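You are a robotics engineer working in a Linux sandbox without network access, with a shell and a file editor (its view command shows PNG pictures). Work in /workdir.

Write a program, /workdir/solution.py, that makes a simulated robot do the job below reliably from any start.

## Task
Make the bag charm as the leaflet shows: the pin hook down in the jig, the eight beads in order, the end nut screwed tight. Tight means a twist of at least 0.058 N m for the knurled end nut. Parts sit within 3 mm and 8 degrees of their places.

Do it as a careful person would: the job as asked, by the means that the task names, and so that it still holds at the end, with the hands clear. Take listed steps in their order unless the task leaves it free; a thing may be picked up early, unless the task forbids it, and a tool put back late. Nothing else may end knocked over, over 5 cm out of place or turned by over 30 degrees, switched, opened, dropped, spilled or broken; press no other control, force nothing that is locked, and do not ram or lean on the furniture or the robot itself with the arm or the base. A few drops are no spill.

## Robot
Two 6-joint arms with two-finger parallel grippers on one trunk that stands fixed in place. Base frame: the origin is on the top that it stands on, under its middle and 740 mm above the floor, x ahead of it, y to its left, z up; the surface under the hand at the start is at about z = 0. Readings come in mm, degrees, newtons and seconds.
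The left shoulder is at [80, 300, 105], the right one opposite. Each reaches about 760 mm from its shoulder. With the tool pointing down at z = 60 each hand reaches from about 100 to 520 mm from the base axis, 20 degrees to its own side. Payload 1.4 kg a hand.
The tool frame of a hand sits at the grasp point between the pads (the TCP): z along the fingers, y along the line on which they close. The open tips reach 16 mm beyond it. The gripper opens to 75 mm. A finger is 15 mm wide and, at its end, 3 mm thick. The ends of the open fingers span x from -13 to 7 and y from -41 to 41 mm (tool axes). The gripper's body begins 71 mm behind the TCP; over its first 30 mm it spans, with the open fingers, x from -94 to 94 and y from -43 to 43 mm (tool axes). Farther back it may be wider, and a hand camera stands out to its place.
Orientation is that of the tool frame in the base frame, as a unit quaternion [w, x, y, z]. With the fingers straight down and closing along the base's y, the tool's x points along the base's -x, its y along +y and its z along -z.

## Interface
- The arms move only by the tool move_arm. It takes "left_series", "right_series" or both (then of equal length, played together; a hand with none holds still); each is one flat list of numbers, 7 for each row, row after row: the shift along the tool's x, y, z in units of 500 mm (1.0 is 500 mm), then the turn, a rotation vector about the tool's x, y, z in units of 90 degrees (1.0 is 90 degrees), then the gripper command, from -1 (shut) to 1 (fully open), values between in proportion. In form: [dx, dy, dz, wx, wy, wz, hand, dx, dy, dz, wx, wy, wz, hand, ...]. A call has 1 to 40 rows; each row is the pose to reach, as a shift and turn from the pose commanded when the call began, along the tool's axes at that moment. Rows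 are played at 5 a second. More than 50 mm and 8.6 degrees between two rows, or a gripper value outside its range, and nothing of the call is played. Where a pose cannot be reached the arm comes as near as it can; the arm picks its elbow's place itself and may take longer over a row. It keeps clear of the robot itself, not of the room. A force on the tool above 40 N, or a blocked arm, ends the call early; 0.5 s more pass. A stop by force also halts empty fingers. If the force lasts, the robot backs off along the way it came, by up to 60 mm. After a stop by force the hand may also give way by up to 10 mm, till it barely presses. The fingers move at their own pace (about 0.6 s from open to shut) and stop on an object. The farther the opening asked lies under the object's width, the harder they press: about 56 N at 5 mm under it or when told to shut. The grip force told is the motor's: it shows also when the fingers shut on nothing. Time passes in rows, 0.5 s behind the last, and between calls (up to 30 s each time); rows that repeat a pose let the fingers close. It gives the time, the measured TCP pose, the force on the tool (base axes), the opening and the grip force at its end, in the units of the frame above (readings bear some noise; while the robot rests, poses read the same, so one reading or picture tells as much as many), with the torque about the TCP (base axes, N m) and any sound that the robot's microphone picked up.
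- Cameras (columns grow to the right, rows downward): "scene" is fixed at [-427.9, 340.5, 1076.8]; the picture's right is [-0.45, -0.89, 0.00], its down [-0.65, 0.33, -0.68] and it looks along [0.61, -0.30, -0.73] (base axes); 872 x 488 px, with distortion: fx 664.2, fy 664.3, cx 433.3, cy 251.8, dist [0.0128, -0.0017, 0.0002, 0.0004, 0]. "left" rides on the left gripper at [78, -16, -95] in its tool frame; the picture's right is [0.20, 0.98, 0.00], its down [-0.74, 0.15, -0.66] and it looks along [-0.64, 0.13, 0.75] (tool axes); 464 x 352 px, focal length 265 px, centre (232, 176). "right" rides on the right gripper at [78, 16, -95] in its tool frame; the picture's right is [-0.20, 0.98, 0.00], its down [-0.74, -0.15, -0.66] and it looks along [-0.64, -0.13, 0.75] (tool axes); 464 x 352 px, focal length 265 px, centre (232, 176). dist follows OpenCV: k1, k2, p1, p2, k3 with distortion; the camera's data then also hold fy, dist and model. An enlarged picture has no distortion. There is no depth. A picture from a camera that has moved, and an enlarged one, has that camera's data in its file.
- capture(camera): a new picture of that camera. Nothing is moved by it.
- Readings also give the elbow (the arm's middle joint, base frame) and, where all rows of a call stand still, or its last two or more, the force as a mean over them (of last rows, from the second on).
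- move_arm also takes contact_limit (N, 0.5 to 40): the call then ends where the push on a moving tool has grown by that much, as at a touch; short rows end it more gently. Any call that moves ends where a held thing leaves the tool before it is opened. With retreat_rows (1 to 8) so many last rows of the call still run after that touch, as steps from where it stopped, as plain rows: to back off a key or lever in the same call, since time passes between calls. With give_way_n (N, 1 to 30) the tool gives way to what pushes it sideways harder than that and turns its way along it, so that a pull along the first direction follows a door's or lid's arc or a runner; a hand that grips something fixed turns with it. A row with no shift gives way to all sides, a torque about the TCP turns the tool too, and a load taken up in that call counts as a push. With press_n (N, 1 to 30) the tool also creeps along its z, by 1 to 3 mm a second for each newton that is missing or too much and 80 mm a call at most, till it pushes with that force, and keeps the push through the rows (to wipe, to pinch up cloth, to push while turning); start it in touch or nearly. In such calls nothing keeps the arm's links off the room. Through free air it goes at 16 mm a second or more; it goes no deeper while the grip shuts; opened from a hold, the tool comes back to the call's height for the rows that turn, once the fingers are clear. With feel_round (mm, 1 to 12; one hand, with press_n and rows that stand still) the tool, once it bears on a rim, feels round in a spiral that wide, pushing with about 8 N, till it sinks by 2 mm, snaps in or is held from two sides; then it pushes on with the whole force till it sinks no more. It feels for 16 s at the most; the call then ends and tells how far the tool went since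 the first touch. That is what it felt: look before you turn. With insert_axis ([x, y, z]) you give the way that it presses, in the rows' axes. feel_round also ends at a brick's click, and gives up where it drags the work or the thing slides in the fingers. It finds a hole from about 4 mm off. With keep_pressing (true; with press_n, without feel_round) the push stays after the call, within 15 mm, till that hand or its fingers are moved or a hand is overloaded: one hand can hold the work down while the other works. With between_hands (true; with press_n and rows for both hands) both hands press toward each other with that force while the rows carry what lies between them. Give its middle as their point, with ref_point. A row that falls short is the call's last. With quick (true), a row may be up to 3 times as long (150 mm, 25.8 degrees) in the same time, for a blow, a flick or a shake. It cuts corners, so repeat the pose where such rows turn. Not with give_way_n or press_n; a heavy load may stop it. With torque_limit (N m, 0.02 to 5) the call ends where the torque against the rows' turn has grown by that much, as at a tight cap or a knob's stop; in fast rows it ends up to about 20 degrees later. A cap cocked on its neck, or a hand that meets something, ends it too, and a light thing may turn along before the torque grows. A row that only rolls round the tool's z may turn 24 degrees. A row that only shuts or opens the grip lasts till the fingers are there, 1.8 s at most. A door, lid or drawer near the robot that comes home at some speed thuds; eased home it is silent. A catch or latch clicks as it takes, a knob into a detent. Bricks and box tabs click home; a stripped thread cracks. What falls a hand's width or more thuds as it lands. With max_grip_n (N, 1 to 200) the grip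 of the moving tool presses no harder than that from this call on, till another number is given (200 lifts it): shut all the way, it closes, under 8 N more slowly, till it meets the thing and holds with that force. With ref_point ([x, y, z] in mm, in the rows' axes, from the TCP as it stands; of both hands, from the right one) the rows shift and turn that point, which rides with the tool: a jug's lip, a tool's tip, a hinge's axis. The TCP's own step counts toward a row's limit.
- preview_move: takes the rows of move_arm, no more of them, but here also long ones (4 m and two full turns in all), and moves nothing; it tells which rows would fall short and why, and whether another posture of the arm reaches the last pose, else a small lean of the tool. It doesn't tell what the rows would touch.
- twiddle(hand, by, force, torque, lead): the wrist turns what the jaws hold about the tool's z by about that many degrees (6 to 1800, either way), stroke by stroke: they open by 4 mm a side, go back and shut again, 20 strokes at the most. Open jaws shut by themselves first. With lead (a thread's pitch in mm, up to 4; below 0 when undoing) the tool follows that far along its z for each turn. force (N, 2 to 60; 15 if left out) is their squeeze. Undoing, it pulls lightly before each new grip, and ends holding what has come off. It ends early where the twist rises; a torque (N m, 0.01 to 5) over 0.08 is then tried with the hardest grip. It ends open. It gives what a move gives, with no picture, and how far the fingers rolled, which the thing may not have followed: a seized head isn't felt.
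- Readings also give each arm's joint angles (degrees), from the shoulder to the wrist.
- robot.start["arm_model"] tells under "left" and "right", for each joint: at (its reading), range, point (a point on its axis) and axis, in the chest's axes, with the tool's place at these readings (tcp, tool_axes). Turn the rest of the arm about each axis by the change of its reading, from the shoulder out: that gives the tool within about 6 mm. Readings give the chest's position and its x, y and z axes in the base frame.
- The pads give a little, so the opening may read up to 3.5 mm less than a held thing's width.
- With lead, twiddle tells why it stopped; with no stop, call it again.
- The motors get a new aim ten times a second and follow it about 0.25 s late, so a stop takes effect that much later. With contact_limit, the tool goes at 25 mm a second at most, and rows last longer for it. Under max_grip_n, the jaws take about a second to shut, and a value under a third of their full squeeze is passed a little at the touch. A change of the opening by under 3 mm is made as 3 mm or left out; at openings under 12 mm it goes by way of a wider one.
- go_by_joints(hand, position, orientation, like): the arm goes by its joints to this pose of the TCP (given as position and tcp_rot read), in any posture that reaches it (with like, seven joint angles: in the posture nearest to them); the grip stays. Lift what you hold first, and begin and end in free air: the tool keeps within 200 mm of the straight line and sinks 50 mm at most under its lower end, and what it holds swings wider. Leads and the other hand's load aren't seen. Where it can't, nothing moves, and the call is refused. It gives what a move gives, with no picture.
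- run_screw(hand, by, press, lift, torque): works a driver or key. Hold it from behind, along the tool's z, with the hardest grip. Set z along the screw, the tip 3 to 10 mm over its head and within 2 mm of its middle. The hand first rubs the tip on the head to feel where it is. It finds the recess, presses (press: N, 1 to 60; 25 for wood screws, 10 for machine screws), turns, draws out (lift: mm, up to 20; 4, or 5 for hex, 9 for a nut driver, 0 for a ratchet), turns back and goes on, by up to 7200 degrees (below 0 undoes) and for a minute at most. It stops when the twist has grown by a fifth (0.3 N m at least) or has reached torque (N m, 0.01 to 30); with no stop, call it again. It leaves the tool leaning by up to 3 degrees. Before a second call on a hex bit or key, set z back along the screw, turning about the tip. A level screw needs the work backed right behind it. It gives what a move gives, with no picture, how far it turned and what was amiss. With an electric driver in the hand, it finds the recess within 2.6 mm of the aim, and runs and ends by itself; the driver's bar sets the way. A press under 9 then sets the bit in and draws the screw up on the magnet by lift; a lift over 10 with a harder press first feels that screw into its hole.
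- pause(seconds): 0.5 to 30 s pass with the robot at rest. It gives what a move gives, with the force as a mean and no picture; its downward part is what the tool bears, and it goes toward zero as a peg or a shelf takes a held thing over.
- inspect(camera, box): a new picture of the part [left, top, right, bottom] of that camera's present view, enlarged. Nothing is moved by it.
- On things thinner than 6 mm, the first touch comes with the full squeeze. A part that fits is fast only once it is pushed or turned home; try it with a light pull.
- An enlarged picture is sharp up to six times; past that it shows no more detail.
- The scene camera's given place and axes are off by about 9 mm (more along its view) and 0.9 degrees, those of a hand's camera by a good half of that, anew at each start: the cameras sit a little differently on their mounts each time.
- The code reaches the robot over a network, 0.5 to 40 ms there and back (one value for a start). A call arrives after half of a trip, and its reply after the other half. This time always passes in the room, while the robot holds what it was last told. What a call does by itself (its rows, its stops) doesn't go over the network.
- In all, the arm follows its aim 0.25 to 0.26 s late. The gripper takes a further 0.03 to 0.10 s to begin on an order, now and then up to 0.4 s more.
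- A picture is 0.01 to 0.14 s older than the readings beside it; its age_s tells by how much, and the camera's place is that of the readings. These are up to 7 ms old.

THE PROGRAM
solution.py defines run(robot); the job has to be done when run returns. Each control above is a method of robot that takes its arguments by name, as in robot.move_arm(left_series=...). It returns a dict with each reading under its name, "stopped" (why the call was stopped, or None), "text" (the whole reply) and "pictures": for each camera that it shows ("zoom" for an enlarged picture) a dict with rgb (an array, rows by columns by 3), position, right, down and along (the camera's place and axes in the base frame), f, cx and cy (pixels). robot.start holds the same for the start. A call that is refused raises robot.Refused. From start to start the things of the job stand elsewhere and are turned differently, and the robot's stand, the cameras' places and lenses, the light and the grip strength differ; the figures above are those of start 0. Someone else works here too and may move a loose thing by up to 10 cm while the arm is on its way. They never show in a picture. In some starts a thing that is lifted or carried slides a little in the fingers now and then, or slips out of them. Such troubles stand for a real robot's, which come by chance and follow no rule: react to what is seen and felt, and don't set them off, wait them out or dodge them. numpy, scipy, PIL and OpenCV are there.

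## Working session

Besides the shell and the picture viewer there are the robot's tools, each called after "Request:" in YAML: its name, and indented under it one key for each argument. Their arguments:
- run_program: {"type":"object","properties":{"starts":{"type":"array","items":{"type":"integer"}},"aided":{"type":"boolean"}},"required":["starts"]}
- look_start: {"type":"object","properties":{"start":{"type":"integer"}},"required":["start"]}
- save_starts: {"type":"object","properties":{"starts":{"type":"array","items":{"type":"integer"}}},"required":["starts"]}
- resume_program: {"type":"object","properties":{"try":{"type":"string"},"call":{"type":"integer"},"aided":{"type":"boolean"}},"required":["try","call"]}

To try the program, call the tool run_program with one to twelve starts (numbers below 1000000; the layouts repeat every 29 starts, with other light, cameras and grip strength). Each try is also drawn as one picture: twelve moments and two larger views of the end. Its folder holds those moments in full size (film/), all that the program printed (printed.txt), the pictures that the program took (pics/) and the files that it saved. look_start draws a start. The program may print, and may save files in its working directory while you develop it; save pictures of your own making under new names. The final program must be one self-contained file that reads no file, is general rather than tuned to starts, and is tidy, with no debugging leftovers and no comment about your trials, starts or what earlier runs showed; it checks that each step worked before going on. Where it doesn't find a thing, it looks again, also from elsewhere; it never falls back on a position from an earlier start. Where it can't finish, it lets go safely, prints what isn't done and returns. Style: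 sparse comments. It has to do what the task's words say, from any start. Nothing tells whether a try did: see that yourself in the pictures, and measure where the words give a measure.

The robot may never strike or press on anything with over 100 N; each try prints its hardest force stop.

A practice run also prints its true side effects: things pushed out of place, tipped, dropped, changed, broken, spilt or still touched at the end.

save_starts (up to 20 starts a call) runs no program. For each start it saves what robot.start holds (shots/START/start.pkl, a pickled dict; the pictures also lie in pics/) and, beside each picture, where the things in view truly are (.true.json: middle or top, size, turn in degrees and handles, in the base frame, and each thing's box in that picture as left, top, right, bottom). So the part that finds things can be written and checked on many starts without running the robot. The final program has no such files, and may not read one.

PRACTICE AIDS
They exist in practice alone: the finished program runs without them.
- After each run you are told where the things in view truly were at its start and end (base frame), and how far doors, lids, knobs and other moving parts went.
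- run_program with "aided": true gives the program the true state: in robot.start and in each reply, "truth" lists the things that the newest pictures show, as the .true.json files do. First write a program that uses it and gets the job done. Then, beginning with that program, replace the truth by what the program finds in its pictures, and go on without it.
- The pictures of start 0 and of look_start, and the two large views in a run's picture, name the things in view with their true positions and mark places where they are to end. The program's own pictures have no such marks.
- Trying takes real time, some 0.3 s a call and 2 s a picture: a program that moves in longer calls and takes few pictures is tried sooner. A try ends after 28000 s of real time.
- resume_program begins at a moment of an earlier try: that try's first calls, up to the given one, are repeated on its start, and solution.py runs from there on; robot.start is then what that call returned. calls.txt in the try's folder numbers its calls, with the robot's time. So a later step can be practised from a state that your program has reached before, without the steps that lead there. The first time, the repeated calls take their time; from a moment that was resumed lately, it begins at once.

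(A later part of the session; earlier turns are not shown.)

```bash
cd /workdir && cat src/kin.py src/world.py src/arm.py
```

```text
"""Makes the beaded bag charm: pin into the jig, eight beads in order, end nut tight.

Lengths are in mm and angles in radians, unless a name or a call says degrees.
"""
import itertools

import cv2
import numpy as np
from scipy import ndimage
from scipy.optimize import least_squares
from scipy.spatial.transform import Rotation

SIDE = {"left": 1, "right": -1}
DOWN = np.diag([-1.0, 1.0, -1.0])
X, Y, UP = np.eye(3)
DEG = np.pi / 180


class Trouble(Exception):
    """A step did not work."""


# ---------------------------------------------------------------- geometry

def spin(axis, angle):
    angle = np.asarray(angle, float)
    i, j = (axis + 1) % 3, (axis + 2) % 3
    R = np.zeros(angle.shape + (3, 3))
    R[..., axis, axis] = 1
    R[..., i, i] = R[..., j, j] = np.cos(angle)
    R[..., j, i] = np.sin(angle)
    R[..., i, j] = -np.sin(angle)
    return R


def norm(v):
    return np.linalg.norm(v, axis=-1)


def unit(v):
    v = np.asarray(v, float)
    return v / np.maximum(norm(v), 1e-9)[..., None]


def turn(vector):
    return Rotation.from_rotvec(vector).as_matrix()


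def rotvec(R):
    return Rotation.from_matrix(R).as_rotvec()


def wrap(angle, period=2 * np.pi):
    return (angle + period / 2) % period - period / 2


def bearing(v):
    return np.arctan2(v[..., 1], v[..., 0])


def angle_between(a, b):
    return np.arccos(np.clip(np.sum(unit(a) * unit(b), -1), -1, 1))


def axes_along(z):
    """The least turn that brings the vertical to z."""
    axis = np.cross(UP, z)
    return turn((unit(axis) if norm(axis) > 1e-9 else X) * angle_between(UP, z))


def orient(heading, tilt):
    """Tool axes: the closing line level, the fingers leaning ahead by tilt."""
    return spin(2, heading) @ spin(1, -np.asarray(tilt)) @ DOWN


def grid(*ranges):
    return [g.ravel() for g in np.meshgrid(*ranges, indexing="ij")]


# -------------------------------------------------------------- kinematics

UPPER_ARM = np.array([0, 0, 264.0])
FOREARM = np.array([245.0, 0, 60])
WRIST = np.array([0, 0, -74.0])
HAND = np.array([-44, 0, -166.3])


def shoulder(side):
    return np.array([60.0, 300.0 * SIDE[side], 105.0])


def chain(side, q):
    """Shoulder, elbow, wrist, wrist centre and TCP, and the tool's axes."""
    q = np.moveaxis(np.asarray(q, float), -1, 0)
    R = spin(2, q[0])
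    points = [shoulder(side) + R @ (20 * X)]
    for pitch, link in ((q[1], UPPER_ARM), (q[2] - np.pi / 2, FOREARM), (q[3] - np.pi / 2, WRIST)):
        R = R @ spin(1, pitch)
        points.append(points[-1] + R @ link)
    R = R @ spin(0, -q[4]) @ spin(2, -q[5])
    points.append(points[-1] + R @ HAND)
    return np.stack(points, -2), R @ DOWN


def fk(side, q):
    points, R = chain(side, q)
    return points[..., 4, :], R


def ik(side, p, R):
    """Joint angles for a pose, and their least distance from a limit in degrees."""
    R = R @ DOWN
    c = p - R @ HAND - shoulder(side)
    yaw = bearing(c)
    M = spin(2, -yaw) @ R
    pitch = np.arctan2(M[..., 0, 2], M[..., 2, 2])
    x = norm(c[..., :2]) - 20 - WRIST[2] * np.sin(pitch)
    z = c[..., 2] - WRIST[2] * np.cos(pitch)
    upper, fore = norm(UPPER_ARM), norm(FOREARM)
    stretch = (x * x + z * z - upper ** 2 - fore ** 2) / (2 * upper * fore)
    bend = np.arccos(np.clip(stretch, -1, 1))
    lean = np.arctan2(x, z) - np.arctan2(fore * np.sin(bend), upper + fore * np.cos(bend))
    elbow = bend + np.arctan2(FOREARM[2], FOREARM[0])
    q = np.stack([yaw, lean, elbow, pitch + np.pi - lean - elbow,
                  np.arcsin(np.clip(M[..., 1, 2], -1, 1)), -np.arctan2(M[..., 1, 0], M[..., 1, 1])], -1)
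    return q, joint_room(q)


def joint_room(q):
    low, high = np.array([[-148, -88, 28, -88, -88, -118], [148, 118, 175, 88, 88, 118]])
    return np.minimum(q / DEG - low, high - q / DEG).min(-1)


def gravity_load(side, q):
    """Rough torque of the arm's weight about each joint, in N m."""
    points, R = chain(side, q)
    q = np.asarray(q)
    across = spin(2, q[..., 0]) @ Y
    wrist_axis = -spin(2, q[..., 0]) @ spin(1, q[..., 1:4].sum(-1) - np.pi) @ X
    axes = [across, across, across, wrist_axis, R[..., 2]]
    P = np.moveaxis(points, -2, 0)
    masses = [(1.4, (P[0] + P[1]) / 2), (1.0, (P[1] + P[2]) / 2), (0.45, (P[2] + P[3]) / 2),
              (0.4, P[3] + R @ [0, 0, 20]), (0.6, P[3] + R @ [8, 0, 90])]
    load = [sum(m * np.sum(np.cross(c - P[min(j, 3)], -UP) * axes[j], -1) for m, c in masses[j:])
            for j in range(5)]
    return 9.81e-3 * np.stack([0 * load[0]] + load, -1)


# --------------------------------------------------------------- obstacles

LEAFLET_WIDTH, LEAFLET_LENGTH, LEAFLET_LEAN = 420.0, 297.0, 27 * DEG
# the camera mast and the arms' feet, as rods with a radius
POSTS = [(0 * UP, 40 * UP, 52), (0 * UP, np.array([-90.0, 0, 700]), 36)]
POSTS += [(shoulder(side) * [1, 1, 0], shoulder(side), 48) for side in SIDE]


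def hand_spheres(side, opening):
    """The gripper as rows of x, y, z and radius in the tool's axes."""
    finger = [(14.4, (-3.5, 0.5, 4.4), 1.6), (10, (-7, -1, 4.6), 1.9), (5, (-11.5, -3.5, 4.6), 2.2),
              (-1, (-16, -6, 4.3), 2.6), (-8, (-20, -8, 3.5), 3.5), (-17, (-23, -10, 2), 6),
              (-30, (-30, -15, 0), 9), (-48, (-44, -23, -2), 13)]
    rows = [(x, s * (opening / 2 + r), z, r) for z, xs, r in finger for x in xs for s in (-1, 1)]
    rows += [(x, y, -86, 19) for x in (-77, -55, -33, -11) for y in (-26, 0, 26)]
    rows += [(-44, 0, -120, 34), (-44, 0, -166, 42), (82, -16 * SIDE[side], -100, 21),
             (50, -10 * SIDE[side], -115, 11), (15, -5 * SIDE[side], -128, 11)]
    return np.array(rows, float)


def arm_spheres(points, R, hand):
    """Centres and radii of spheres that cover an arm's links; the hand's come first."""
    centres = [points[..., 4:, :] + hand[:, :3] @ np.swapaxes(R, -1, -2)]
    radii = [hand[:, 3]]
    for link, shares, radius in ((2, (0, 0.5), 44), (1, (0, 0.2, 0.4, 0.6, 0.8), 44), (0, (0.3, 0.55, 0.8), 38)):
        a, b = points[..., link:link + 1, :], points[..., link + 1:link + 2, :]
        centres.append(a + np.array(shares)[:, None] * (b - a))
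        radii.append([radius] * len(shares))
    return np.concatenate(centres, -2), np.concatenate(radii)


def to_box(points, centre, yaw, half):
    d = np.abs((points - centre) @ spin(2, yaw)) - half
    return norm(np.maximum(d, 0)) + np.minimum(d.max(-1), 0)


def to_rod(points, a, b, radius):
    along = np.clip((points - a) @ (b - a) / max((b - a) @ (b - a), 1e-9), 0, 1)
    return norm(points - a - along[..., None] * (b - a)) - radius


def to_leaflet(points, foot, yaw):
    """The leaflet's lower edge runs along its x through foot; it leans back toward its y."""
    x, y, z = np.moveaxis((points - foot) @ spin(2, yaw), -1, 0)
    d = np.stack([z * np.sin(LEAFLET_LEAN) - y * np.cos(LEAFLET_LEAN), np.abs(x) - LEAFLET_WIDTH / 2,
                  z - LEAFLET_LENGTH * np.cos(LEAFLET_LEAN)], -1)
    return norm(np.maximum(d, 0)) + np.minimum(d.max(-1), 0)


def find_path(start, goal, clearance, margin):
    """Joint-space corners of a short way that keeps the margin, except near its ends."""
    ends = clearance(np.array([start, goal])) - 1.0

    def clear(a, b):
        q = np.linspace(a, b, int(np.abs(b - a).sum() / (3 * DEG)) + 2)
        allowed = np.minimum(ends[0] + 150 * np.abs(q - start).max(1), ends[1] + 150 * np.abs(q - goal).max(1))
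        return np.all(clearance(q) >= np.minimum(margin, allowed))

    def raised(q, by):
        return np.clip(q + by * np.array([0, -1.0, 0.2, 0.3, 0, 0]), [-9, -1.2, 0.6, -1.4, -9, -9], [9, 9, 2.9, 1.4, 9, 9])

    ways = [[]]
    for by in np.array([6, 12, 20, 30, 45]) * DEG:
        ways += [[raised((start + goal) / 2, by)], [raised(start, by), raised(goal, by)]]
    rng = np.random.default_rng(0)
    for spread in np.linspace(10, 45, 300) * DEG:
        vias = np.array([start, goal]) + rng.normal(0, spread, (2, 6)) * [0.6, 1, 1, 1, 0.6, 0.6]
        vias = raised(vias, spread)
        if joint_room(vias).min() > 5:
            ways += [list(vias[:1]), list(vias[1:]), list(vias)]
    for vias in ways:
        path = [start] + vias + [goal]
        if all(clear(a, b) for a, b in zip(path, path[1:])):
            return path
    raise Trouble("no clear way for the arm")


# -------------------------------------------------------------------- arms

def picture_axes(picture):
    axes = np.array([picture["right"], picture["down"], picture["along"]], float).T
    return Rotation.from_matrix(axes).as_matrix()


class Arm:
    """One arm with its camera. Joint angles are the motors'; poses are true ones, by the calibration."""

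    # joint offsets, sag per N m, camera shift and turn, shift and tilt of the arm's foot, wrist play
    USUAL = np.r_[np.array([0, 0.4, 0, 0, 0, 0, 0, 0.03, 0.08, 0.2, 0.6, 0]) * DEG, np.zeros(6), 2.7, 0, 0,
                  np.array([0, -0.9, 0.3]) * DEG]
    SPREAD = np.r_[np.array([1, 0.7, 0.7, 2.8, 1.8, 3, 0.001, 0.06, 0.1, 0.4, 0.6, 0.3]) * DEG, 3.5, 3.5, 9.0,
                   [0.5 * DEG] * 3, 3.5, 3.0, 3.0, np.array([0.35, 0.4, 0.2]) * DEG]

    def __init__(self, robot, side):
        self.robot, self.side = robot, side
        self.errors = self.USUAL.copy()
        self.reading = robot.start
        self.aim = self.read_pose()
        self.grip, self.load = self.opening, np.zeros((0, 4))
        picture = robot.start["pictures"][side]
        p, R = self.aim
        self.mount = R.T @ (picture["position"] - p), R.T @ picture_axes(picture)

    @property
    def opening(self):
        return self.reading[self.side + "_opening"]

    def read_pose(self):
        w, *xyz = self.reading[self.side + "_tcp_rot"]
        return np.array(self.reading[self.side + "_position"]), Rotation.from_quat(xyz + [w]).as_matrix()

    @property
    def joints(self):
        return ik(self.side, *self.read_pose())[0]

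    @property
    def aimed_joints(self):
        return ik(self.side, *self.aim)[0]

    @property
    def pose(self):
        return self.pose_at(self.joints)

    @property
    def aimed_pose(self):
        return self.pose_at(self.aimed_joints)

    def joint_error(self, q, errors):
        load = gravity_load(self.side, q)
        return errors[:6] + errors[6:12] * load + np.eye(6)[4] * errors[23] * np.tanh(load / 0.1)

    def foot(self, errors):
        place, tilt = shoulder(self.side) * [1, 1, 0], turn([*errors[21:23], 0])
        return place + errors[18:21] + 235 * errors[3] * X - tilt @ place, tilt

    def links(self, q, errors=None):
        errors = self.errors if errors is None else errors
        points, R = chain(self.side, q + self.joint_error(q, errors))
        shift, tilt = self.foot(errors)
        return shift + points @ tilt.T, tilt @ R

    def pose_at(self, q, errors=None):
        points, R = self.links(q, errors)
        return points[..., 4, :], R

    def reach(self, p, R):
        """Joint angles for a pose, and the room that the motors have left there in degrees."""
        shift, tilt = self.foot(self.errors)
        bent, room = ik(self.side, (p - shift) @ tilt, tilt.T @ R)
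        q = bent - self.joint_error(bent - self.joint_error(bent - self.errors[:6], self.errors), self.errors)
        return q, np.minimum(joint_room(q), room + 3)

    def spheres(self, q, opening):
        return arm_spheres(*self.links(q), np.r_[hand_spheres(self.side, opening), self.load])

    def camera_in_tool(self, errors=None):
        errors = self.errors if errors is None else errors
        return self.mount[0] + self.mount[1] @ errors[12:15], self.mount[1] @ turn(errors[15:18])

    def camera_pose(self, q, errors=None):
        p, R = self.pose_at(q, errors)
        shift, axes = self.camera_in_tool(errors)
        return p + R @ shift, R @ axes

    def picture_joints(self, picture):
        R = picture_axes(picture) @ self.mount[1].T
        return ik(self.side, picture["position"] - R @ self.mount[0], R)[0]

    def play(self, joints, grips=None, **options):
        """Plays joint angles as rows; gives why the call stopped, or None."""
        points, axes = fk(self.side, joints)
        grips = np.broadcast_to(self.grip if grips is None else grips, len(joints))
        for first in range(0, len(joints), 40):
            part = slice(first, first + 40)
            p, R = self.aim
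            rows = np.c_[(points[part] - p) @ R / 500, rotvec(R.T @ axes[part]) / (np.pi / 2),
                         np.clip(grips[part] / 37.5 - 1, -1, 1)]
            self.reading = self.robot.move_arm(**{self.side + "_series": rows.ravel().tolist()}, **options)
            self.aim, self.grip = (points[part][-1], axes[part][-1]), grips[part][-1]
            p, R = self.read_pose()
            strayed = norm(p - self.aim[0]) > 8 or norm(rotvec(R.T @ self.aim[1])) > 3 * DEG
            if self.reading["stopped"] or strayed:
                self.aim = p, R
                return self.reading["stopped"] or "the arm fell short"
        return None

    def pace(self, joints, step):
        """Rows along a finely sampled way: even steps, eased at both ends."""
        points, axes = fk(self.side, joints)
        turns = norm(rotvec(np.swapaxes(axes[:-1], 1, 2) @ axes[1:]))
        cost = np.maximum(norm(np.diff(points, axis=0)) / step, turns / min(7.5 * DEG, step * 0.5 * DEG))
        cost = np.r_[0, np.cumsum(cost + 1e-9)]
        count = int(np.ceil(cost[-1])) + 1
        speed = np.ones(count)
        speed[[0, -1]] = 0.5
        at = np.cumsum(speed) / speed.sum() * cost[-1]
        return np.stack([np.interp(at, cost, j) for j in joints.T], 1)

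    def follow(self, corners, step=36.0, grip=None):
        corners = [self.aimed_joints] + list(corners)
        fine = np.concatenate([np.linspace(a, b, 40) for a, b in zip(corners, corners[1:])])
        return self.play(self.pace(fine, step), grip)

    def line(self, p, R=None, step=12.0, grip=None, **options):
        """Moves the aim straight to a pose."""
        p0, R0 = self.aimed_pose
        share = np.linspace(0, 1, 30)[:, None]
        swing = np.zeros(3) if R is None else rotvec(R0.T @ R)
        joints, room = self.reach(p0 + share * (p - p0), R0 @ turn(share * swing))
        if room.min() < min(0, room[0] - 0.5):
            raise Trouble("a pose is out of reach")
        return self.play(self.pace(joints, step), grip, **options)

    def shift(self, by, swing=(0, 0, 0), **options):
        p, R = self.aimed_pose
        return self.line(p + by, turn(swing) @ R, **options)

    def go(self, p, R=None, tolerance=0.7, tries=3, **options):
        """Moves straight until the pose that is read is the given one."""
        R = self.pose[1] if R is None else R
        for _ in range(tries):
            why = self.shift(p - self.pose[0], rotvec(R @ self.pose[1].T), **options)
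            if why or norm(p - self.pose[0]) < tolerance:
                return why

    def set_grip(self, opening, **options):
        return self.play(np.array([self.aimed_joints] * 2), opening, **options)
```

```bash
cd /workdir && cat src/vision.py src/shapes.py
```

```text
# ---------------------------------------------------------------- pictures

# log(red / green) and log(blue / green), less those of the table top
TINTS = {"table": (0, 0), "grey": (-0.29, 0.26), "wood": (-0.12, -0.17), "gold": (-0.05, -0.5),
         "orange": (0.41, -0.33), "teal": (-1.1, 0.31), "purple": (0.14, 0.97), "pink": (0.1, 0.41),
         "green": (-0.79, -0.2)}


def log_colours(rgb):
    """Brightness and two colour ratios, as logarithms."""
    r, g, b = np.moveaxis(np.log(np.asarray(rgb, np.float32) + 4), -1, 0)
    return np.stack([(r + g + b) / 3, r - g, b - g], -1)


def table_colour(rgb):
    colours = log_colours(cv2.blur(rgb, (3, 3))[::2, ::2]).reshape(-1, 3)
    middle = np.array([4.55, 0.37, -0.35])
    for spread in (0.2, 0.12, 0.08):
        near = (norm(colours[:, 1:] - middle[1:]) < spread) & (colours[:, 0] > 3.8)
        if near.mean() < 0.04:
            return None
        middle = np.median(colours[near], 0)
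    return middle


def sample(image, uv):
    """Values at picture positions, where pixel centres lie at halves."""
    at = (np.reshape(uv, (-1, 2)) - 0.5).astype(np.float32)
    rows = -(-len(at) // 1000)
    padded = np.resize(at, (rows, 1000, 2))
    values = cv2.remap(image, padded, None, cv2.INTER_LINEAR, borderMode=cv2.BORDER_REPLICATE)
    return values.reshape(rows * 1000, -1)[:len(at)].reshape(np.shape(uv)[:-1] + image.shape[2:])


class FixedCamera:
    USUAL, SPREAD = np.zeros(6), np.r_[7.0, 7.0, 16.0, [0.8 * DEG] * 3]
    side, joints = "scene", np.zeros(6)

    def __init__(self, picture):
        self.errors = np.zeros(6)
        self.given = np.array(picture["position"]), picture_axes(picture)

    def picture_joints(self, picture):
        return self.joints

    def camera_pose(self, joints, errors=None):
        errors = self.errors if errors is None else errors
        batch = np.shape(joints)[:-1]
        return (np.broadcast_to(self.given[0] + self.given[1] @ errors[:3], batch + (3,)),
                np.broadcast_to(self.given[1] @ turn(errors[3:]), batch + (3, 3)))


class View:
    """A picture, with the pose of its camera by the present calibration."""

    def __init__(self, camera, picture, table):
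        self.camera, self.table = camera, table
        self.rgb = np.ascontiguousarray(picture["rgb"])
        self.f, self.centre = picture["f"], np.array([picture["cx"], picture["cy"]])
        self.size = np.array(self.rgb.shape[1::-1])
        self.joints = camera.picture_joints(picture)
        self.hands, self.fields = [], {}
        self.update()

    def update(self):
        self.eye, self.axes = self.camera.camera_pose(self.joints)
        self.tools = [(arm.pose_at(q), opening) for arm, q, opening in self.hands]

    def slide(self, by):
        self.eye = self.eye + by
        self.tools = [((p + by * (hand[0] is self.camera), R), opening)
                      for hand, ((p, R), opening) in zip(self.hands, self.tools)]

    def covered(self, points):
        hidden = np.zeros(len(points), bool)
        for pose, opening in self.tools:
            if norm(pose[0] - points[0]) < norm(self.eye - points[0]) + 50:
                hidden |= behind_fingers(self.eye, points, pose, opening)
        return hidden

    def colours(self, blur=0.7):
        return log_colours(cv2.GaussianBlur(self.rgb.astype(np.float32), (0, 0), blur)) - self.table.astype(np.float32)

    def depth(self, points):
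        return (points - self.eye) @ self.axes[:, 2]

    def project(self, points):
        v = (points - self.eye) @ self.axes
        return v[..., :2] / np.maximum(v[..., 2:], 1.0) * self.f + self.centre

    def inside(self, uv, border=0):
        return np.all((uv > border) & (uv < self.size - border), -1)

    def ray(self, uv):
        v = (np.asarray(uv) - self.centre) / self.f
        return unit(v @ self.axes[:, :2].T + self.axes[:, 2])

    def on_level(self, uv, z):
        ray = self.ray(uv)
        return self.eye + ray * ((z - self.eye[2]) / np.minimum(ray[..., 2], -1e-3))[..., None]


def is_tint(colours, name, within):
    return norm(colours[..., 1:] - np.array(TINTS[name], np.float32)) < within


def find_leaflet(views, around=None):
    """Place and yaw of the leaflet's lower edge: printed paper with table before and beside it."""
    slope = np.array([0, np.sin(LEAFLET_LEAN), np.cos(LEAFLET_LEAN)])
    half = LEAFLET_WIDTH / 2
    x, up = grid(np.linspace(8 - half, half - 8, 11), [6, 40, 90, 150, 210, 260, 290])
    sheet = x[:, None] * X + up[:, None] * slope
    edge = np.array([x * X - 9 * Y for x in np.linspace(5 - half, half - 5, 24)])
    sides = np.array([s * (half + 9) * X + up * slope for s in (-1, 1) for up in np.linspace(0, 150, 10)])
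    maps = []
    for view in views:
        colours = view.colours()
        table = is_tint(colours, "table", 0.15) & (colours[..., 0] > -0.7)
        paper = is_tint(colours, "grey", 0.16) & (colours[..., 0] > 0.35)
        ink = cv2.morphologyEx(colours[..., 0], cv2.MORPH_BLACKHAT, np.ones((9, 9))) > 0.25
        printed = np.minimum(cv2.blur((ink * cv2.blur(paper * 1.0, (9, 9))).astype(np.float32), (31, 31)) * 40, 1)
        maps.append(((paper * (0.3 + printed) - 1.5 * table).astype(np.float32),
                     (table - 0.7 * paper).astype(np.float32)))

    def scores(x, y, yaw):
        feet, axes = np.stack([x, y, 0 * x], -1)[:, None], np.swapaxes(spin(2, yaw), 1, 2)
        total = 0
        for view, (inner, outer) in zip(views, maps):
            for points, image, weight in ((sheet, inner, 2.0), (edge, outer, 1.0), (sides, outer, 0.7)):
                uv = view.project(feet + points @ axes)
                total = total + weight * (sample(image, uv) * view.inside(uv)).mean(1)
        return total

    def best(x, y, yaw, count):
        found = np.concatenate([scores(x[i:i + 4000], y[i:i + 4000], yaw[i:i + 4000]) for i in range(0, len(x), 4000)])
        return [(found[i], x[i], y[i], yaw[i]) for i in np.argsort(-found)[:count]]

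    def polish(guess):
        for step in (8, 4, 2):
            dx, dy, dyaw = grid(*[np.arange(-2, 3) * step] * 3)
            guess = best(guess[1] + dx, guess[2] + dy, guess[3] + dyaw / half, 1)[0]
        return guess

    if around is None:
        x, y, yaw = grid(np.arange(100, 750, 20.0), np.arange(-500, 520, 20.0), np.arange(-200, 25, 7.5) * DEG)
        facing = np.abs(wrap(np.arctan2(y, x - 200) - yaw - np.pi / 2)) < 70 * DEG
        guesses = best(x[facing], y[facing], yaw[facing], 12)
    else:
        dx, dy, dyaw = grid(*[np.arange(-3, 4) * 10.0] * 3)
        guesses = best(around[0][0] + dx, around[0][1] + dy, around[1] + dyaw / half, 3)
    score, x, y, yaw = max(map(polish, guesses))
    return (np.array([x, y, 0.0]), yaw), score


def paint_spheres(view, centres, radii):
    """Marks the pixels that these spheres cover."""
    mask = np.zeros(view.rgb.shape[:2], np.uint8)
    for centre, radius, depth in zip(centres, radii, view.depth(centres)):
        if depth > radius + 25:
            ball = centre + radius * unit(np.array(list(itertools.product((-1, 0, 1), repeat=3))))
            cv2.fillConvexPoly(mask, cv2.convexHull(view.project(ball).astype(np.int32)), 1)
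    return mask > 0


def paint_hull(view, points):
    mask = np.zeros(view.rgb.shape[:2], np.uint8)
    points = points[view.depth(points) > 20]
    if len(points) > 2:
        cv2.fillConvexPoly(mask, cv2.convexHull(view.project(points).astype(np.int32)), 1)
    return mask > 0


def leaflet_points(foot, yaw, border=0.0):
    x, up = grid(np.linspace(-1, 1, 9) * (LEAFLET_WIDTH / 2 + border), np.linspace(0, LEAFLET_LENGTH + border, 7))
    return foot + np.c_[x, up * np.sin(LEAFLET_LEAN), up * np.cos(LEAFLET_LEAN)] @ spin(2, yaw).T


# tint, tolerance, range of brightness and radius of the beads that stand out by colour
BLOBS = {"teal": ("teal", 0.55, -1.3, 2, 9.5), "purple": ("purple", 0.42, -1.3, 2, 11.0),
         "orange": ("orange", 0.24, -0.7, 2, 12.8), "pink": ("pink", 0.19, -0.2, 2, 10.3),
         "green": ("green", 0.38, -1.0, 2, 11.0), "white": ("grey", 0.17, 0.25, 2, 10.3),
         "gold": ("gold", 0.23, -0.2, 2, 8.5), "black": ("grey", 0.25, -3, -0.4, 10.0)}


def bead_coloured(colours, name):
    tint, within, dimmest, brightest, _ = BLOBS[name]
    return is_tint(colours, tint, within) & (colours[..., 0] > dimmest) & (colours[..., 0] < brightest)


def colour_blobs(view, hidden):
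    """Bead-sized round patches of each bead colour: kind and picture position."""
    colours = view.colours()
    found = []
    for kind, (*_, radius) in BLOBS.items():
        mask = bead_coloured(colours, kind)
        for outline in cv2.findContours(mask.astype(np.uint8), cv2.RETR_EXTERNAL, cv2.CHAIN_APPROX_NONE)[0]:
            moments = cv2.moments(cv2.convexHull(outline))
            if moments["m00"] < 12 or cv2.contourArea(outline) < 0.6 * moments["m00"]:
                continue
            uv = np.array([moments["m10"], moments["m01"]]) / moments["m00"] + 0.5
            place, ray = view.on_level(uv, 10), view.ray(uv)
            expected = radius * view.f / view.depth(place) / np.sqrt(ray @ view.axes[:, 2])
            size = (np.sqrt(moments["m00"] / np.pi) + 0.5) / expected
            spread = np.linalg.eigvalsh([[moments["mu20"], moments["mu11"]], [moments["mu11"], moments["mu02"]]])
            if (ray[2] < -0.3 and 0.62 < size < 1.35 and spread[1] < 3.5 * spread[0]
                    and view.inside(uv, expected) and not hidden[int(uv[1]), int(uv[0])]):
                found.append((kind, uv, size))
    return found


class Mosaic:
    """The table from above at one level: the median of what the views show there."""

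    CELL = 2.5

    def __init__(self, views, masks, level):
        self.places = np.stack(np.meshgrid(np.arange(-150, 800, self.CELL), np.arange(-600, 600, self.CELL), [level],
                                           indexing="ij"), -1)[:, :, 0].astype(np.float32)
        layers = np.full((len(views),) + self.places.shape, np.inf, np.float16)
        for layer, view, mask in zip(layers, views, masks):
            uv = view.project(self.places)
            seen = view.inside(uv, 2) & (view.depth(self.places) > 50) & (unit(self.places - view.eye)[..., 2] < -0.45)
            if seen.any():
                values = sample(np.dstack([view.colours(), mask]).astype(np.float32), uv[seen])
                layer[seen] = np.where(values[:, 3:] > 0, np.inf, values[:, :3])
        count = np.isfinite(layers).sum(0)
        layers = np.sort(layers.astype(np.float32), 0)
        middle = sum(np.take_along_axis(layers, np.maximum(count - k, 0)[None] // 2, 0)[0] for k in (0, 1)) / 2
        self.seen = count[..., 0] > 0
        self.colours = np.where(self.seen[..., None], middle, 0).astype(np.float32)

    def rectangles(self, likeness, half, count):
        """The best places and yaws of rectangles filled with likeness and bare around, with scores."""
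        span = int((norm(half) + 14) / self.CELL)
        offsets = np.stack(np.meshgrid(*[np.arange(-span, span + 1) * self.CELL] * 2, [0], indexing="ij"), -1)[:, :, 0]
        yaws = np.arange(0, 180, 4) * DEG
        scores = []
        for yaw in yaws:
            beyond = (np.abs(offsets @ spin(2, yaw))[..., :2] - half).max(-1)
            inner, outer = beyond < 0, (beyond > 2) & (beyond < 14)
            scores.append(cv2.filter2D(likeness.astype(np.float32), -1, inner / inner.sum() - outer / outer.sum()))
        best, found = np.max(scores, 0), []
        for _ in range(count):
            at = np.unravel_index(best.argmax(), best.shape)
            yaw = yaws[np.argmax([s[at] for s in scores])]
            found.append((best[at], (self.places[at] * [1.0, 1, 0], spin(2, yaw))))
            best[to_box(self.places, self.places[at], yaw, np.r_[half, 1]) < half[1]] = -1
        return found

    def spots(self, count):
        """Places of bead-sized spots that differ from what lies around them, the plainest first."""
        around = cv2.medianBlur(np.clip(self.colours * 60 + 128, 0, 255).astype(np.uint8), 13) / 60 - 128 / 60
        odd = cv2.GaussianBlur(np.minimum(norm((self.colours - around) * [0.6, 1, 1]), 0.4), (0, 0), 1.3)
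        odd = (odd - 0.8 * cv2.blur(odd, (13, 13))) * cv2.erode(self.seen.astype(np.uint8), np.ones((7, 7)))
        peaks = np.argwhere((odd == cv2.dilate(odd, np.ones((7, 7)))) & (odd > 0.03))
        peaks = peaks[np.argsort(-odd[tuple(peaks.T)])[:count]]
        return self.places[tuple(peaks.T)].astype(float)


# ------------------------------------------------- shapes and their fitting

HOLE = 3.1


def ring(radius, z, count=72):
    a = np.arange(count) * 2 * np.pi / count
    return np.c_[radius * np.cos(a), radius * np.sin(a), np.full(count, z)]


def rectangle(half_x, half_y, z, x=0.0):
    return np.array([(x + s * half_x, t * half_y, z) for s, t in ((-1, -1), (1, -1), (1, 1), (-1, 1))], float)


def trace(corners, gap, closed=True):
    """Evenly spaced points and directions along a line through corners."""
    corners = np.r_[corners, corners[:1]] if closed else np.asarray(corners, float)
    steps = np.diff(corners, axis=0)
    length = np.r_[0, np.cumsum(norm(steps))]
    count = max(2, int(length[-1] / gap))
    at = (np.arange(count) + 0.5) / count * length[-1]
    i = np.searchsorted(length, at) - 1
    return corners[i] + unit(steps[i]) * (at - length[i])[:, None], unit(steps[i])


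def outline(points, eye):
    """The corners of a convex body's outline as seen from the eye."""
    v = (points - eye) @ axes_along(unit(points.mean(0) - eye))
    hull = cv2.convexHull((1e3 * v[:, :2] / v[:, 2:]).astype(np.float32), returnPoints=False)
    return points[hull.ravel()]


class Solid:
    """A convex body with lines on its faces, given as (corners, normal of the face)."""

    def __init__(self, points, lines, gap):
        self.points, self.gap = points, gap
        self.lines = [(*trace(corners, gap), np.asarray(normal, float)) for corners, normal in lines]

    def edges(self, eye):
        parts = [trace(outline(self.points, eye), self.gap)]
        for points, directions, normal in self.lines:
            facing = np.sum(unit(eye - points) * normal, -1) > 0.15
            parts.append((points[facing], directions[facing]))
        return [np.concatenate(part) for part in zip(*parts)]


class Wire:
    """A round wire along corners, with a radius at each."""

    def __init__(self, corners, radii, gap):
        self.points, self.directions = trace(corners, gap, closed=False)
        length = np.r_[0, np.cumsum(norm(np.diff(corners, axis=0)))]
        at = (np.arange(len(self.points)) + 0.5) / len(self.points) * length[-1]
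        self.radii = np.interp(at, length, np.broadcast_to(radii, len(length)))[:, None]

    def edges(self, eye):
        aside = unit(np.cross(self.directions, eye - self.points)) * self.radii
        return np.r_[self.points + aside, self.points - aside], np.r_[self.directions, self.directions]


class Group:
    def __init__(self, *shapes):
        self.shapes = shapes

    def edges(self, eye):
        return [np.concatenate(part) for part in zip(*(shape.edges(eye) for shape in self.shapes))]


def turned_part(profile, holes=(-1, 1)):
    """A body of revolution from its upper half's (radius, height) pairs, ending at the flat's rim."""
    flat, top = profile[-1]
    points = np.concatenate([ring(r, s * z) for r, z in profile for s in (-1, 1)])
    lines = [(ring(flat, s * top), s * UP) for s in (-1, 1)] + [(ring(HOLE, s * top), s * UP) for s in holes]
    return Solid(points, lines, 0.9)


def ball(radius, flat, half_height):
    angles = np.linspace(0, np.arccos(flat / radius), 12)
    return turned_part([(radius * np.cos(a), half_height * np.sin(a) / np.sin(angles[-1])) for a in angles])


def barrel(radius, flat, half_height):
    return turned_part([(radius - (radius - flat) * s * s, s * half_height) for s in np.linspace(0, 1, 8)])


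def cube(half, chamfer):
    faces = [spin(0, k * np.pi / 2) for k in range(4)] + [spin(1, s * np.pi / 2) for s in (-1, 1)]
    lines = [(rectangle(half - chamfer, half - chamfer, half) @ R.T, R @ UP) for R in faces]
    return Solid(np.concatenate([corners for corners, _ in lines]), lines, 0.9)


def block(half_x, half_y, height, gap, marks=()):
    top = rectangle(half_x, half_y, height)
    return Solid(np.r_[top, top * [1, 1, 0]], [(corners, UP) for corners in (top, *marks)], gap)


class Kind:
    def __init__(self, name, shape, width, height, count):
        self.name, self.shape, self.count = name, shape, count
        self.width, self.height = width, height
        self.square = name in ("purple", "green")


KINDS = {kind.name: kind for kind in (
    Kind("gold", turned_part([(9, 3.3), (7.85, 4.5)]), 18, 9, 2),
    Kind("teal", barrel(8.45, 6.5, 10), 17, 20, 2),
    Kind("white", ball(10, 5.5, 9), 20, 18, 2),
    Kind("orange", ball(12.4, 6.25, 11.55), 25, 23, 1),
    Kind("purple", cube(8.5, 1.0), 17, 17, 1),
    Kind("nut", turned_part([(7.55, 6.35), (6.35, 7.6)], holes=()), 15, 15, 1),
    Kind("pink", ball(10, 5.5, 9), 20, 18, 1),
    Kind("green", cube(8.5, 1.0), 17, 17, 1),
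    Kind("black", barrel(8.45, 6.5, 10), 17, 20, 1))}
ORDER = ["gold", "teal", "white", "orange", "white", "purple", "teal", "gold"]

BOARD_TOP, JIG_TOP, REST_TOP = 10.0, 33.5, 6.0
BOARD_HALF, JIG_HALF, REST_HALF = np.array([[85.0, 60.0], [39.9, 24.9], [65.0, 20.0]])
BOARD = block(*BOARD_HALF, BOARD_TOP, 5.0)
JIG = block(*JIG_HALF, JIG_TOP, 1.5, [rectangle(9.35, 3.0, JIG_TOP)])
REST = block(*REST_HALF, REST_TOP, 2.5)
LYING_FLAT = [8, 8, 0.01, 1e-4, 1e-4, 0.15]

# the pin's origin lies under its collar, its z runs to the tip and its x across the hook
COLLAR, PIN_TIP, HOOK_END = 3.0, 146.5, -27.8
LOOP = np.array([(1, 0, -1.5), (3.2, 0, -6), (5.6, 0, -13.5), (5.6, 0, -20.5), (3.3, 0, -24.8), (0, 0, -26)])
HOOK = Group(Wire(np.r_[LOOP, LOOP[-2::-1] * [-1, 1, 1]], 1.8, 0.6),
             Solid(np.r_[ring(6, 0), ring(6, COLLAR)], [(ring(6, 0), -UP), (ring(6, COLLAR), UP)], 0.6))
POINT = Solid(np.r_[ring(1.5, PIN_TIP - 10), ring(1.5, PIN_TIP - 2.5), ring(0.45, PIN_TIP)], [], 0.25)


def rod(start):
    return Wire(np.array([start, PIN_TIP - 10])[:, None] * UP, 1.5, 1.2)


PIN = Group(HOOK, rod(COLLAR + 2), POINT)
FINGER = np.array([(-0.2, -2, -0.9), (-11, -2, -0.9), (0.5, -2, -14), (-22.5, -2, -14), (0, -0.1, 0), (0, 1, 0),
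                   (-0.1, 1.2, -0.9), (1, 2.8, -14), (-21, 2.8, -14), (-11, 1.2, -0.9)])


def behind_fingers(eye, points, pose, opening):
    """Which points the fingers or body of a hand at this pose hide from the eye."""
    p, R = pose
    eye, points = (eye - p) @ R, (points - p) @ R
    hidden = np.zeros(len(points), bool)
    for sign, out in itertools.product((-1, 1), (0.4, 2, 5, 9, 14, 20)):
        share = (sign * (opening / 2 + out) - eye[1]) / (points[:, 1] - eye[1] + 1e-9)
        x, _, z = (eye + share[:, None] * (points - eye)).T
        thick = np.interp(z, [-60, -8, 16], [30, 6, 3])
        hidden |= ((share > 0) & (share < 1) & (z < 17) & (z > -70) & (out < thick)
                   & (x < 7.5 - 0.06 * z) & (x > np.interp(z, [-60, -30, 17], [-70, -41, -5])))
    share = (-62 - eye[2]) / (points[:, 2] - eye[2] + 1e-9)
    x, y, _ = (eye + share[:, None] * (points - eye)).T
    return hidden | ((share > 0) & (share < 1) & (x < 14) & (x > -95) & (np.abs(y) < 50))


def seen_edges(view, shape, pose):
    """World points of a shape's visible edges, their picture positions and normals there."""
    p, R = pose
    points, directions = shape.edges((view.eye - p) @ R)
    points, directions = p + points @ R.T, directions @ R.T
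    uv = view.project(points)
    along = unit(view.project(points + 0.1 * directions) - uv)
    keep = view.inside(uv, 3) & ~view.covered(points)
    return points[keep], uv[keep], along[keep] @ [[0, 1], [-1, 0]], keep.mean()


def edge_field(view, shrink):
    """Edge direction as a doubled-angle vector of up to unit length, at a lower resolution."""
    if shrink not in view.fields:
        image = view.rgb.astype(np.float32)
        if shrink > 1:
            image = cv2.resize(image, None, fx=1 / shrink, fy=1 / shrink, interpolation=cv2.INTER_AREA)
        image = cv2.GaussianBlur(image, (0, 0), 0.8 if shrink > 1 else 1.1)
        light = image.mean(2, keepdims=True) + 30
        dx, dy = (cv2.Sobel(image, -1, *order) / (8 * light) for order in ((1, 0), (0, 1)))
        xx, yy, xy = (dx * dx).sum(2), (dy * dy).sum(2), (dx * dy).sum(2)
        view.fields[shrink] = np.stack([xx - yy, 2 * xy], -1) / (xx + yy + 0.035 ** 2)[..., None]
    return view.fields[shrink]


def doubled(normals):
    return np.c_[normals[:, 0] ** 2 - normals[:, 1] ** 2, 2 * normals[:, 0] * normals[:, 1]]


def match(view, shape, poses, reach, grain=0.5, count=3):
    """The best of these poses, each slid across the view by up to reach; grain is mm a cell."""
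    scale = view.f / view.depth(poses[0][0])
    shrink = max(1, int(round(grain * scale)))
    r = int(np.ceil(reach * scale / shrink))
    field = np.pad(edge_field(view, shrink), ((r, r + 1), (r, r + 1), (0, 0)))
    windows = np.lib.stride_tricks.sliding_window_view(field, (2 * r + 1, 2 * r + 1), (0, 1))
    found = []
    for p, R in poses:
        _, uv, normals, _ = seen_edges(view, shape, (p, R))
        if len(uv) < 12:
            continue
        column, row = (uv / shrink).astype(int).T
        scores = np.einsum("nc,ncij->ij", doubled(normals).astype(np.float32), windows[row, column]) / (len(uv) + 25)
        i, j = np.unravel_index(scores.argmax(), scores.shape)
        ray = view.ray(view.project(p) + shrink * np.array([j - r, i - r]))
        found.append((float(scores[i, j]), (view.eye + ray * norm(p - view.eye), R)))
    return sorted(found, key=lambda f: -f[0])[:count]


def edge_offsets(view, uv, normals, reach):
    """How far along each normal the likeliest edge lies, and how clear it is (0 to 1)."""
    if "smooth" not in view.fields:
        view.fields["smooth"] = cv2.GaussianBlur(view.rgb.astype(np.float32), (0, 0), 0.7)
    step = max(0.5, reach / 12)
    steps = np.arange(-int(reach / step) - 2, int(reach / step) + 3) * step
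    across = normals @ [[0, 1], [-1, 0]]
    at = uv[:, None, None] + steps[:, None, None] * normals[:, None, None] + np.array([[-1.5], [0], [1.5]]) * across[:, None, None]
    profile = sample(view.fields["smooth"], at).mean(2)
    slope = norm(profile[:, 2:] - profile[:, :-2]) / (2 * step) / (profile.mean((1, 2))[:, None] + 30)
    before, middle, after = slope[:, :-2], slope[:, 1:-1], slope[:, 2:]
    clear = middle ** 2 / (middle ** 2 + 0.03 ** 2) * ((middle >= before) & (middle > after))
    pick = (clear * middle ** 0.3 * np.exp(-(steps[2:-2] / reach) ** 2)).argmax(1)
    a, b, c = (v[np.arange(len(uv)), pick] for v in (before, middle, after))
    return steps[2:-2][pick] + step * np.clip(0.5 * (a - c) / (a - 2 * b + c - 1e-9), -0.5, 0.5), clear[np.arange(len(uv)), pick]


class Fit:
    """A shape's pose, fitted to the edges in some views.

    It is held to the prior pose by spread: shifts and turns along and about the given axes.
    """

    def __init__(self, views, shape, pose, spread, axes=np.eye(3), prior=None, reach=1.2):
        self.p, self.R = pose
        prior = pose if prior is None else prior
        hold = np.kron(np.eye(2), axes.T) / np.asarray(spread, float)[:, None]
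        for share in (1, 1, 0.6, 0.4, 0.25, 0.2, 0.2):
            rows, wants = [hold], [-hold @ np.r_[self.p - prior[0], rotvec(self.R @ prior[1].T)]]
            support, self.shown = [], 0.0
            for view in views:
                points, uv, normals, shown = seen_edges(view, shape, self.pose)
                if len(points) < 8:
                    continue
                scale = view.f / view.depth(points)
                span = max(2.0, reach * share * scale.mean())
                offset, clear = edge_offsets(view, uv, normals, span)
                push = normals @ view.axes[:, :2].T - np.sum(normals * (uv - view.centre), 1)[:, None] / view.f * view.axes[:, 2]
                weight = np.sqrt(clear / (1 + (offset / (0.35 * span)) ** 2)) / max(1.0, 0.12 * scale.mean())
                rows.append(np.c_[push, np.cross(points - self.p, push)] * (scale * weight)[:, None])
                wants.append(offset * weight)
                facing = np.sum(sample(edge_field(view, 1), uv + offset[:, None] * normals) * doubled(normals), 1)
                support.append(np.maximum(facing, 0) * np.exp(-(offset / max(1.0, 0.2 * scale.mean())) ** 2))
                self.shown = max(self.shown, shown)
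            rows = np.concatenate(rows)
            self.doubt = np.linalg.inv(rows.T @ rows)
            change = self.doubt @ (rows.T @ np.concatenate(wants))
            self.p, self.R = self.p + change[:3], turn(change[3:]) @ self.R
        support = np.concatenate(support + [np.zeros(10)])
        self.score, self.evidence = support.mean(), (support - 0.3).sum()

    @property
    def pose(self):
        return self.p, self.R


def search(view, shape, poses, reach, spread, axes=np.eye(3), grain=0.5, count=3, others=()):
    """The best fit that grows from the best matches; None if the shape is out of view."""
    fits = [Fit([view, *others], shape, pose, spread, axes, reach=2.4 * grain)
            for _, pose in match(view, shape, poses, reach, grain, count)]
    return max(fits, key=lambda fit: fit.evidence, default=None)
```

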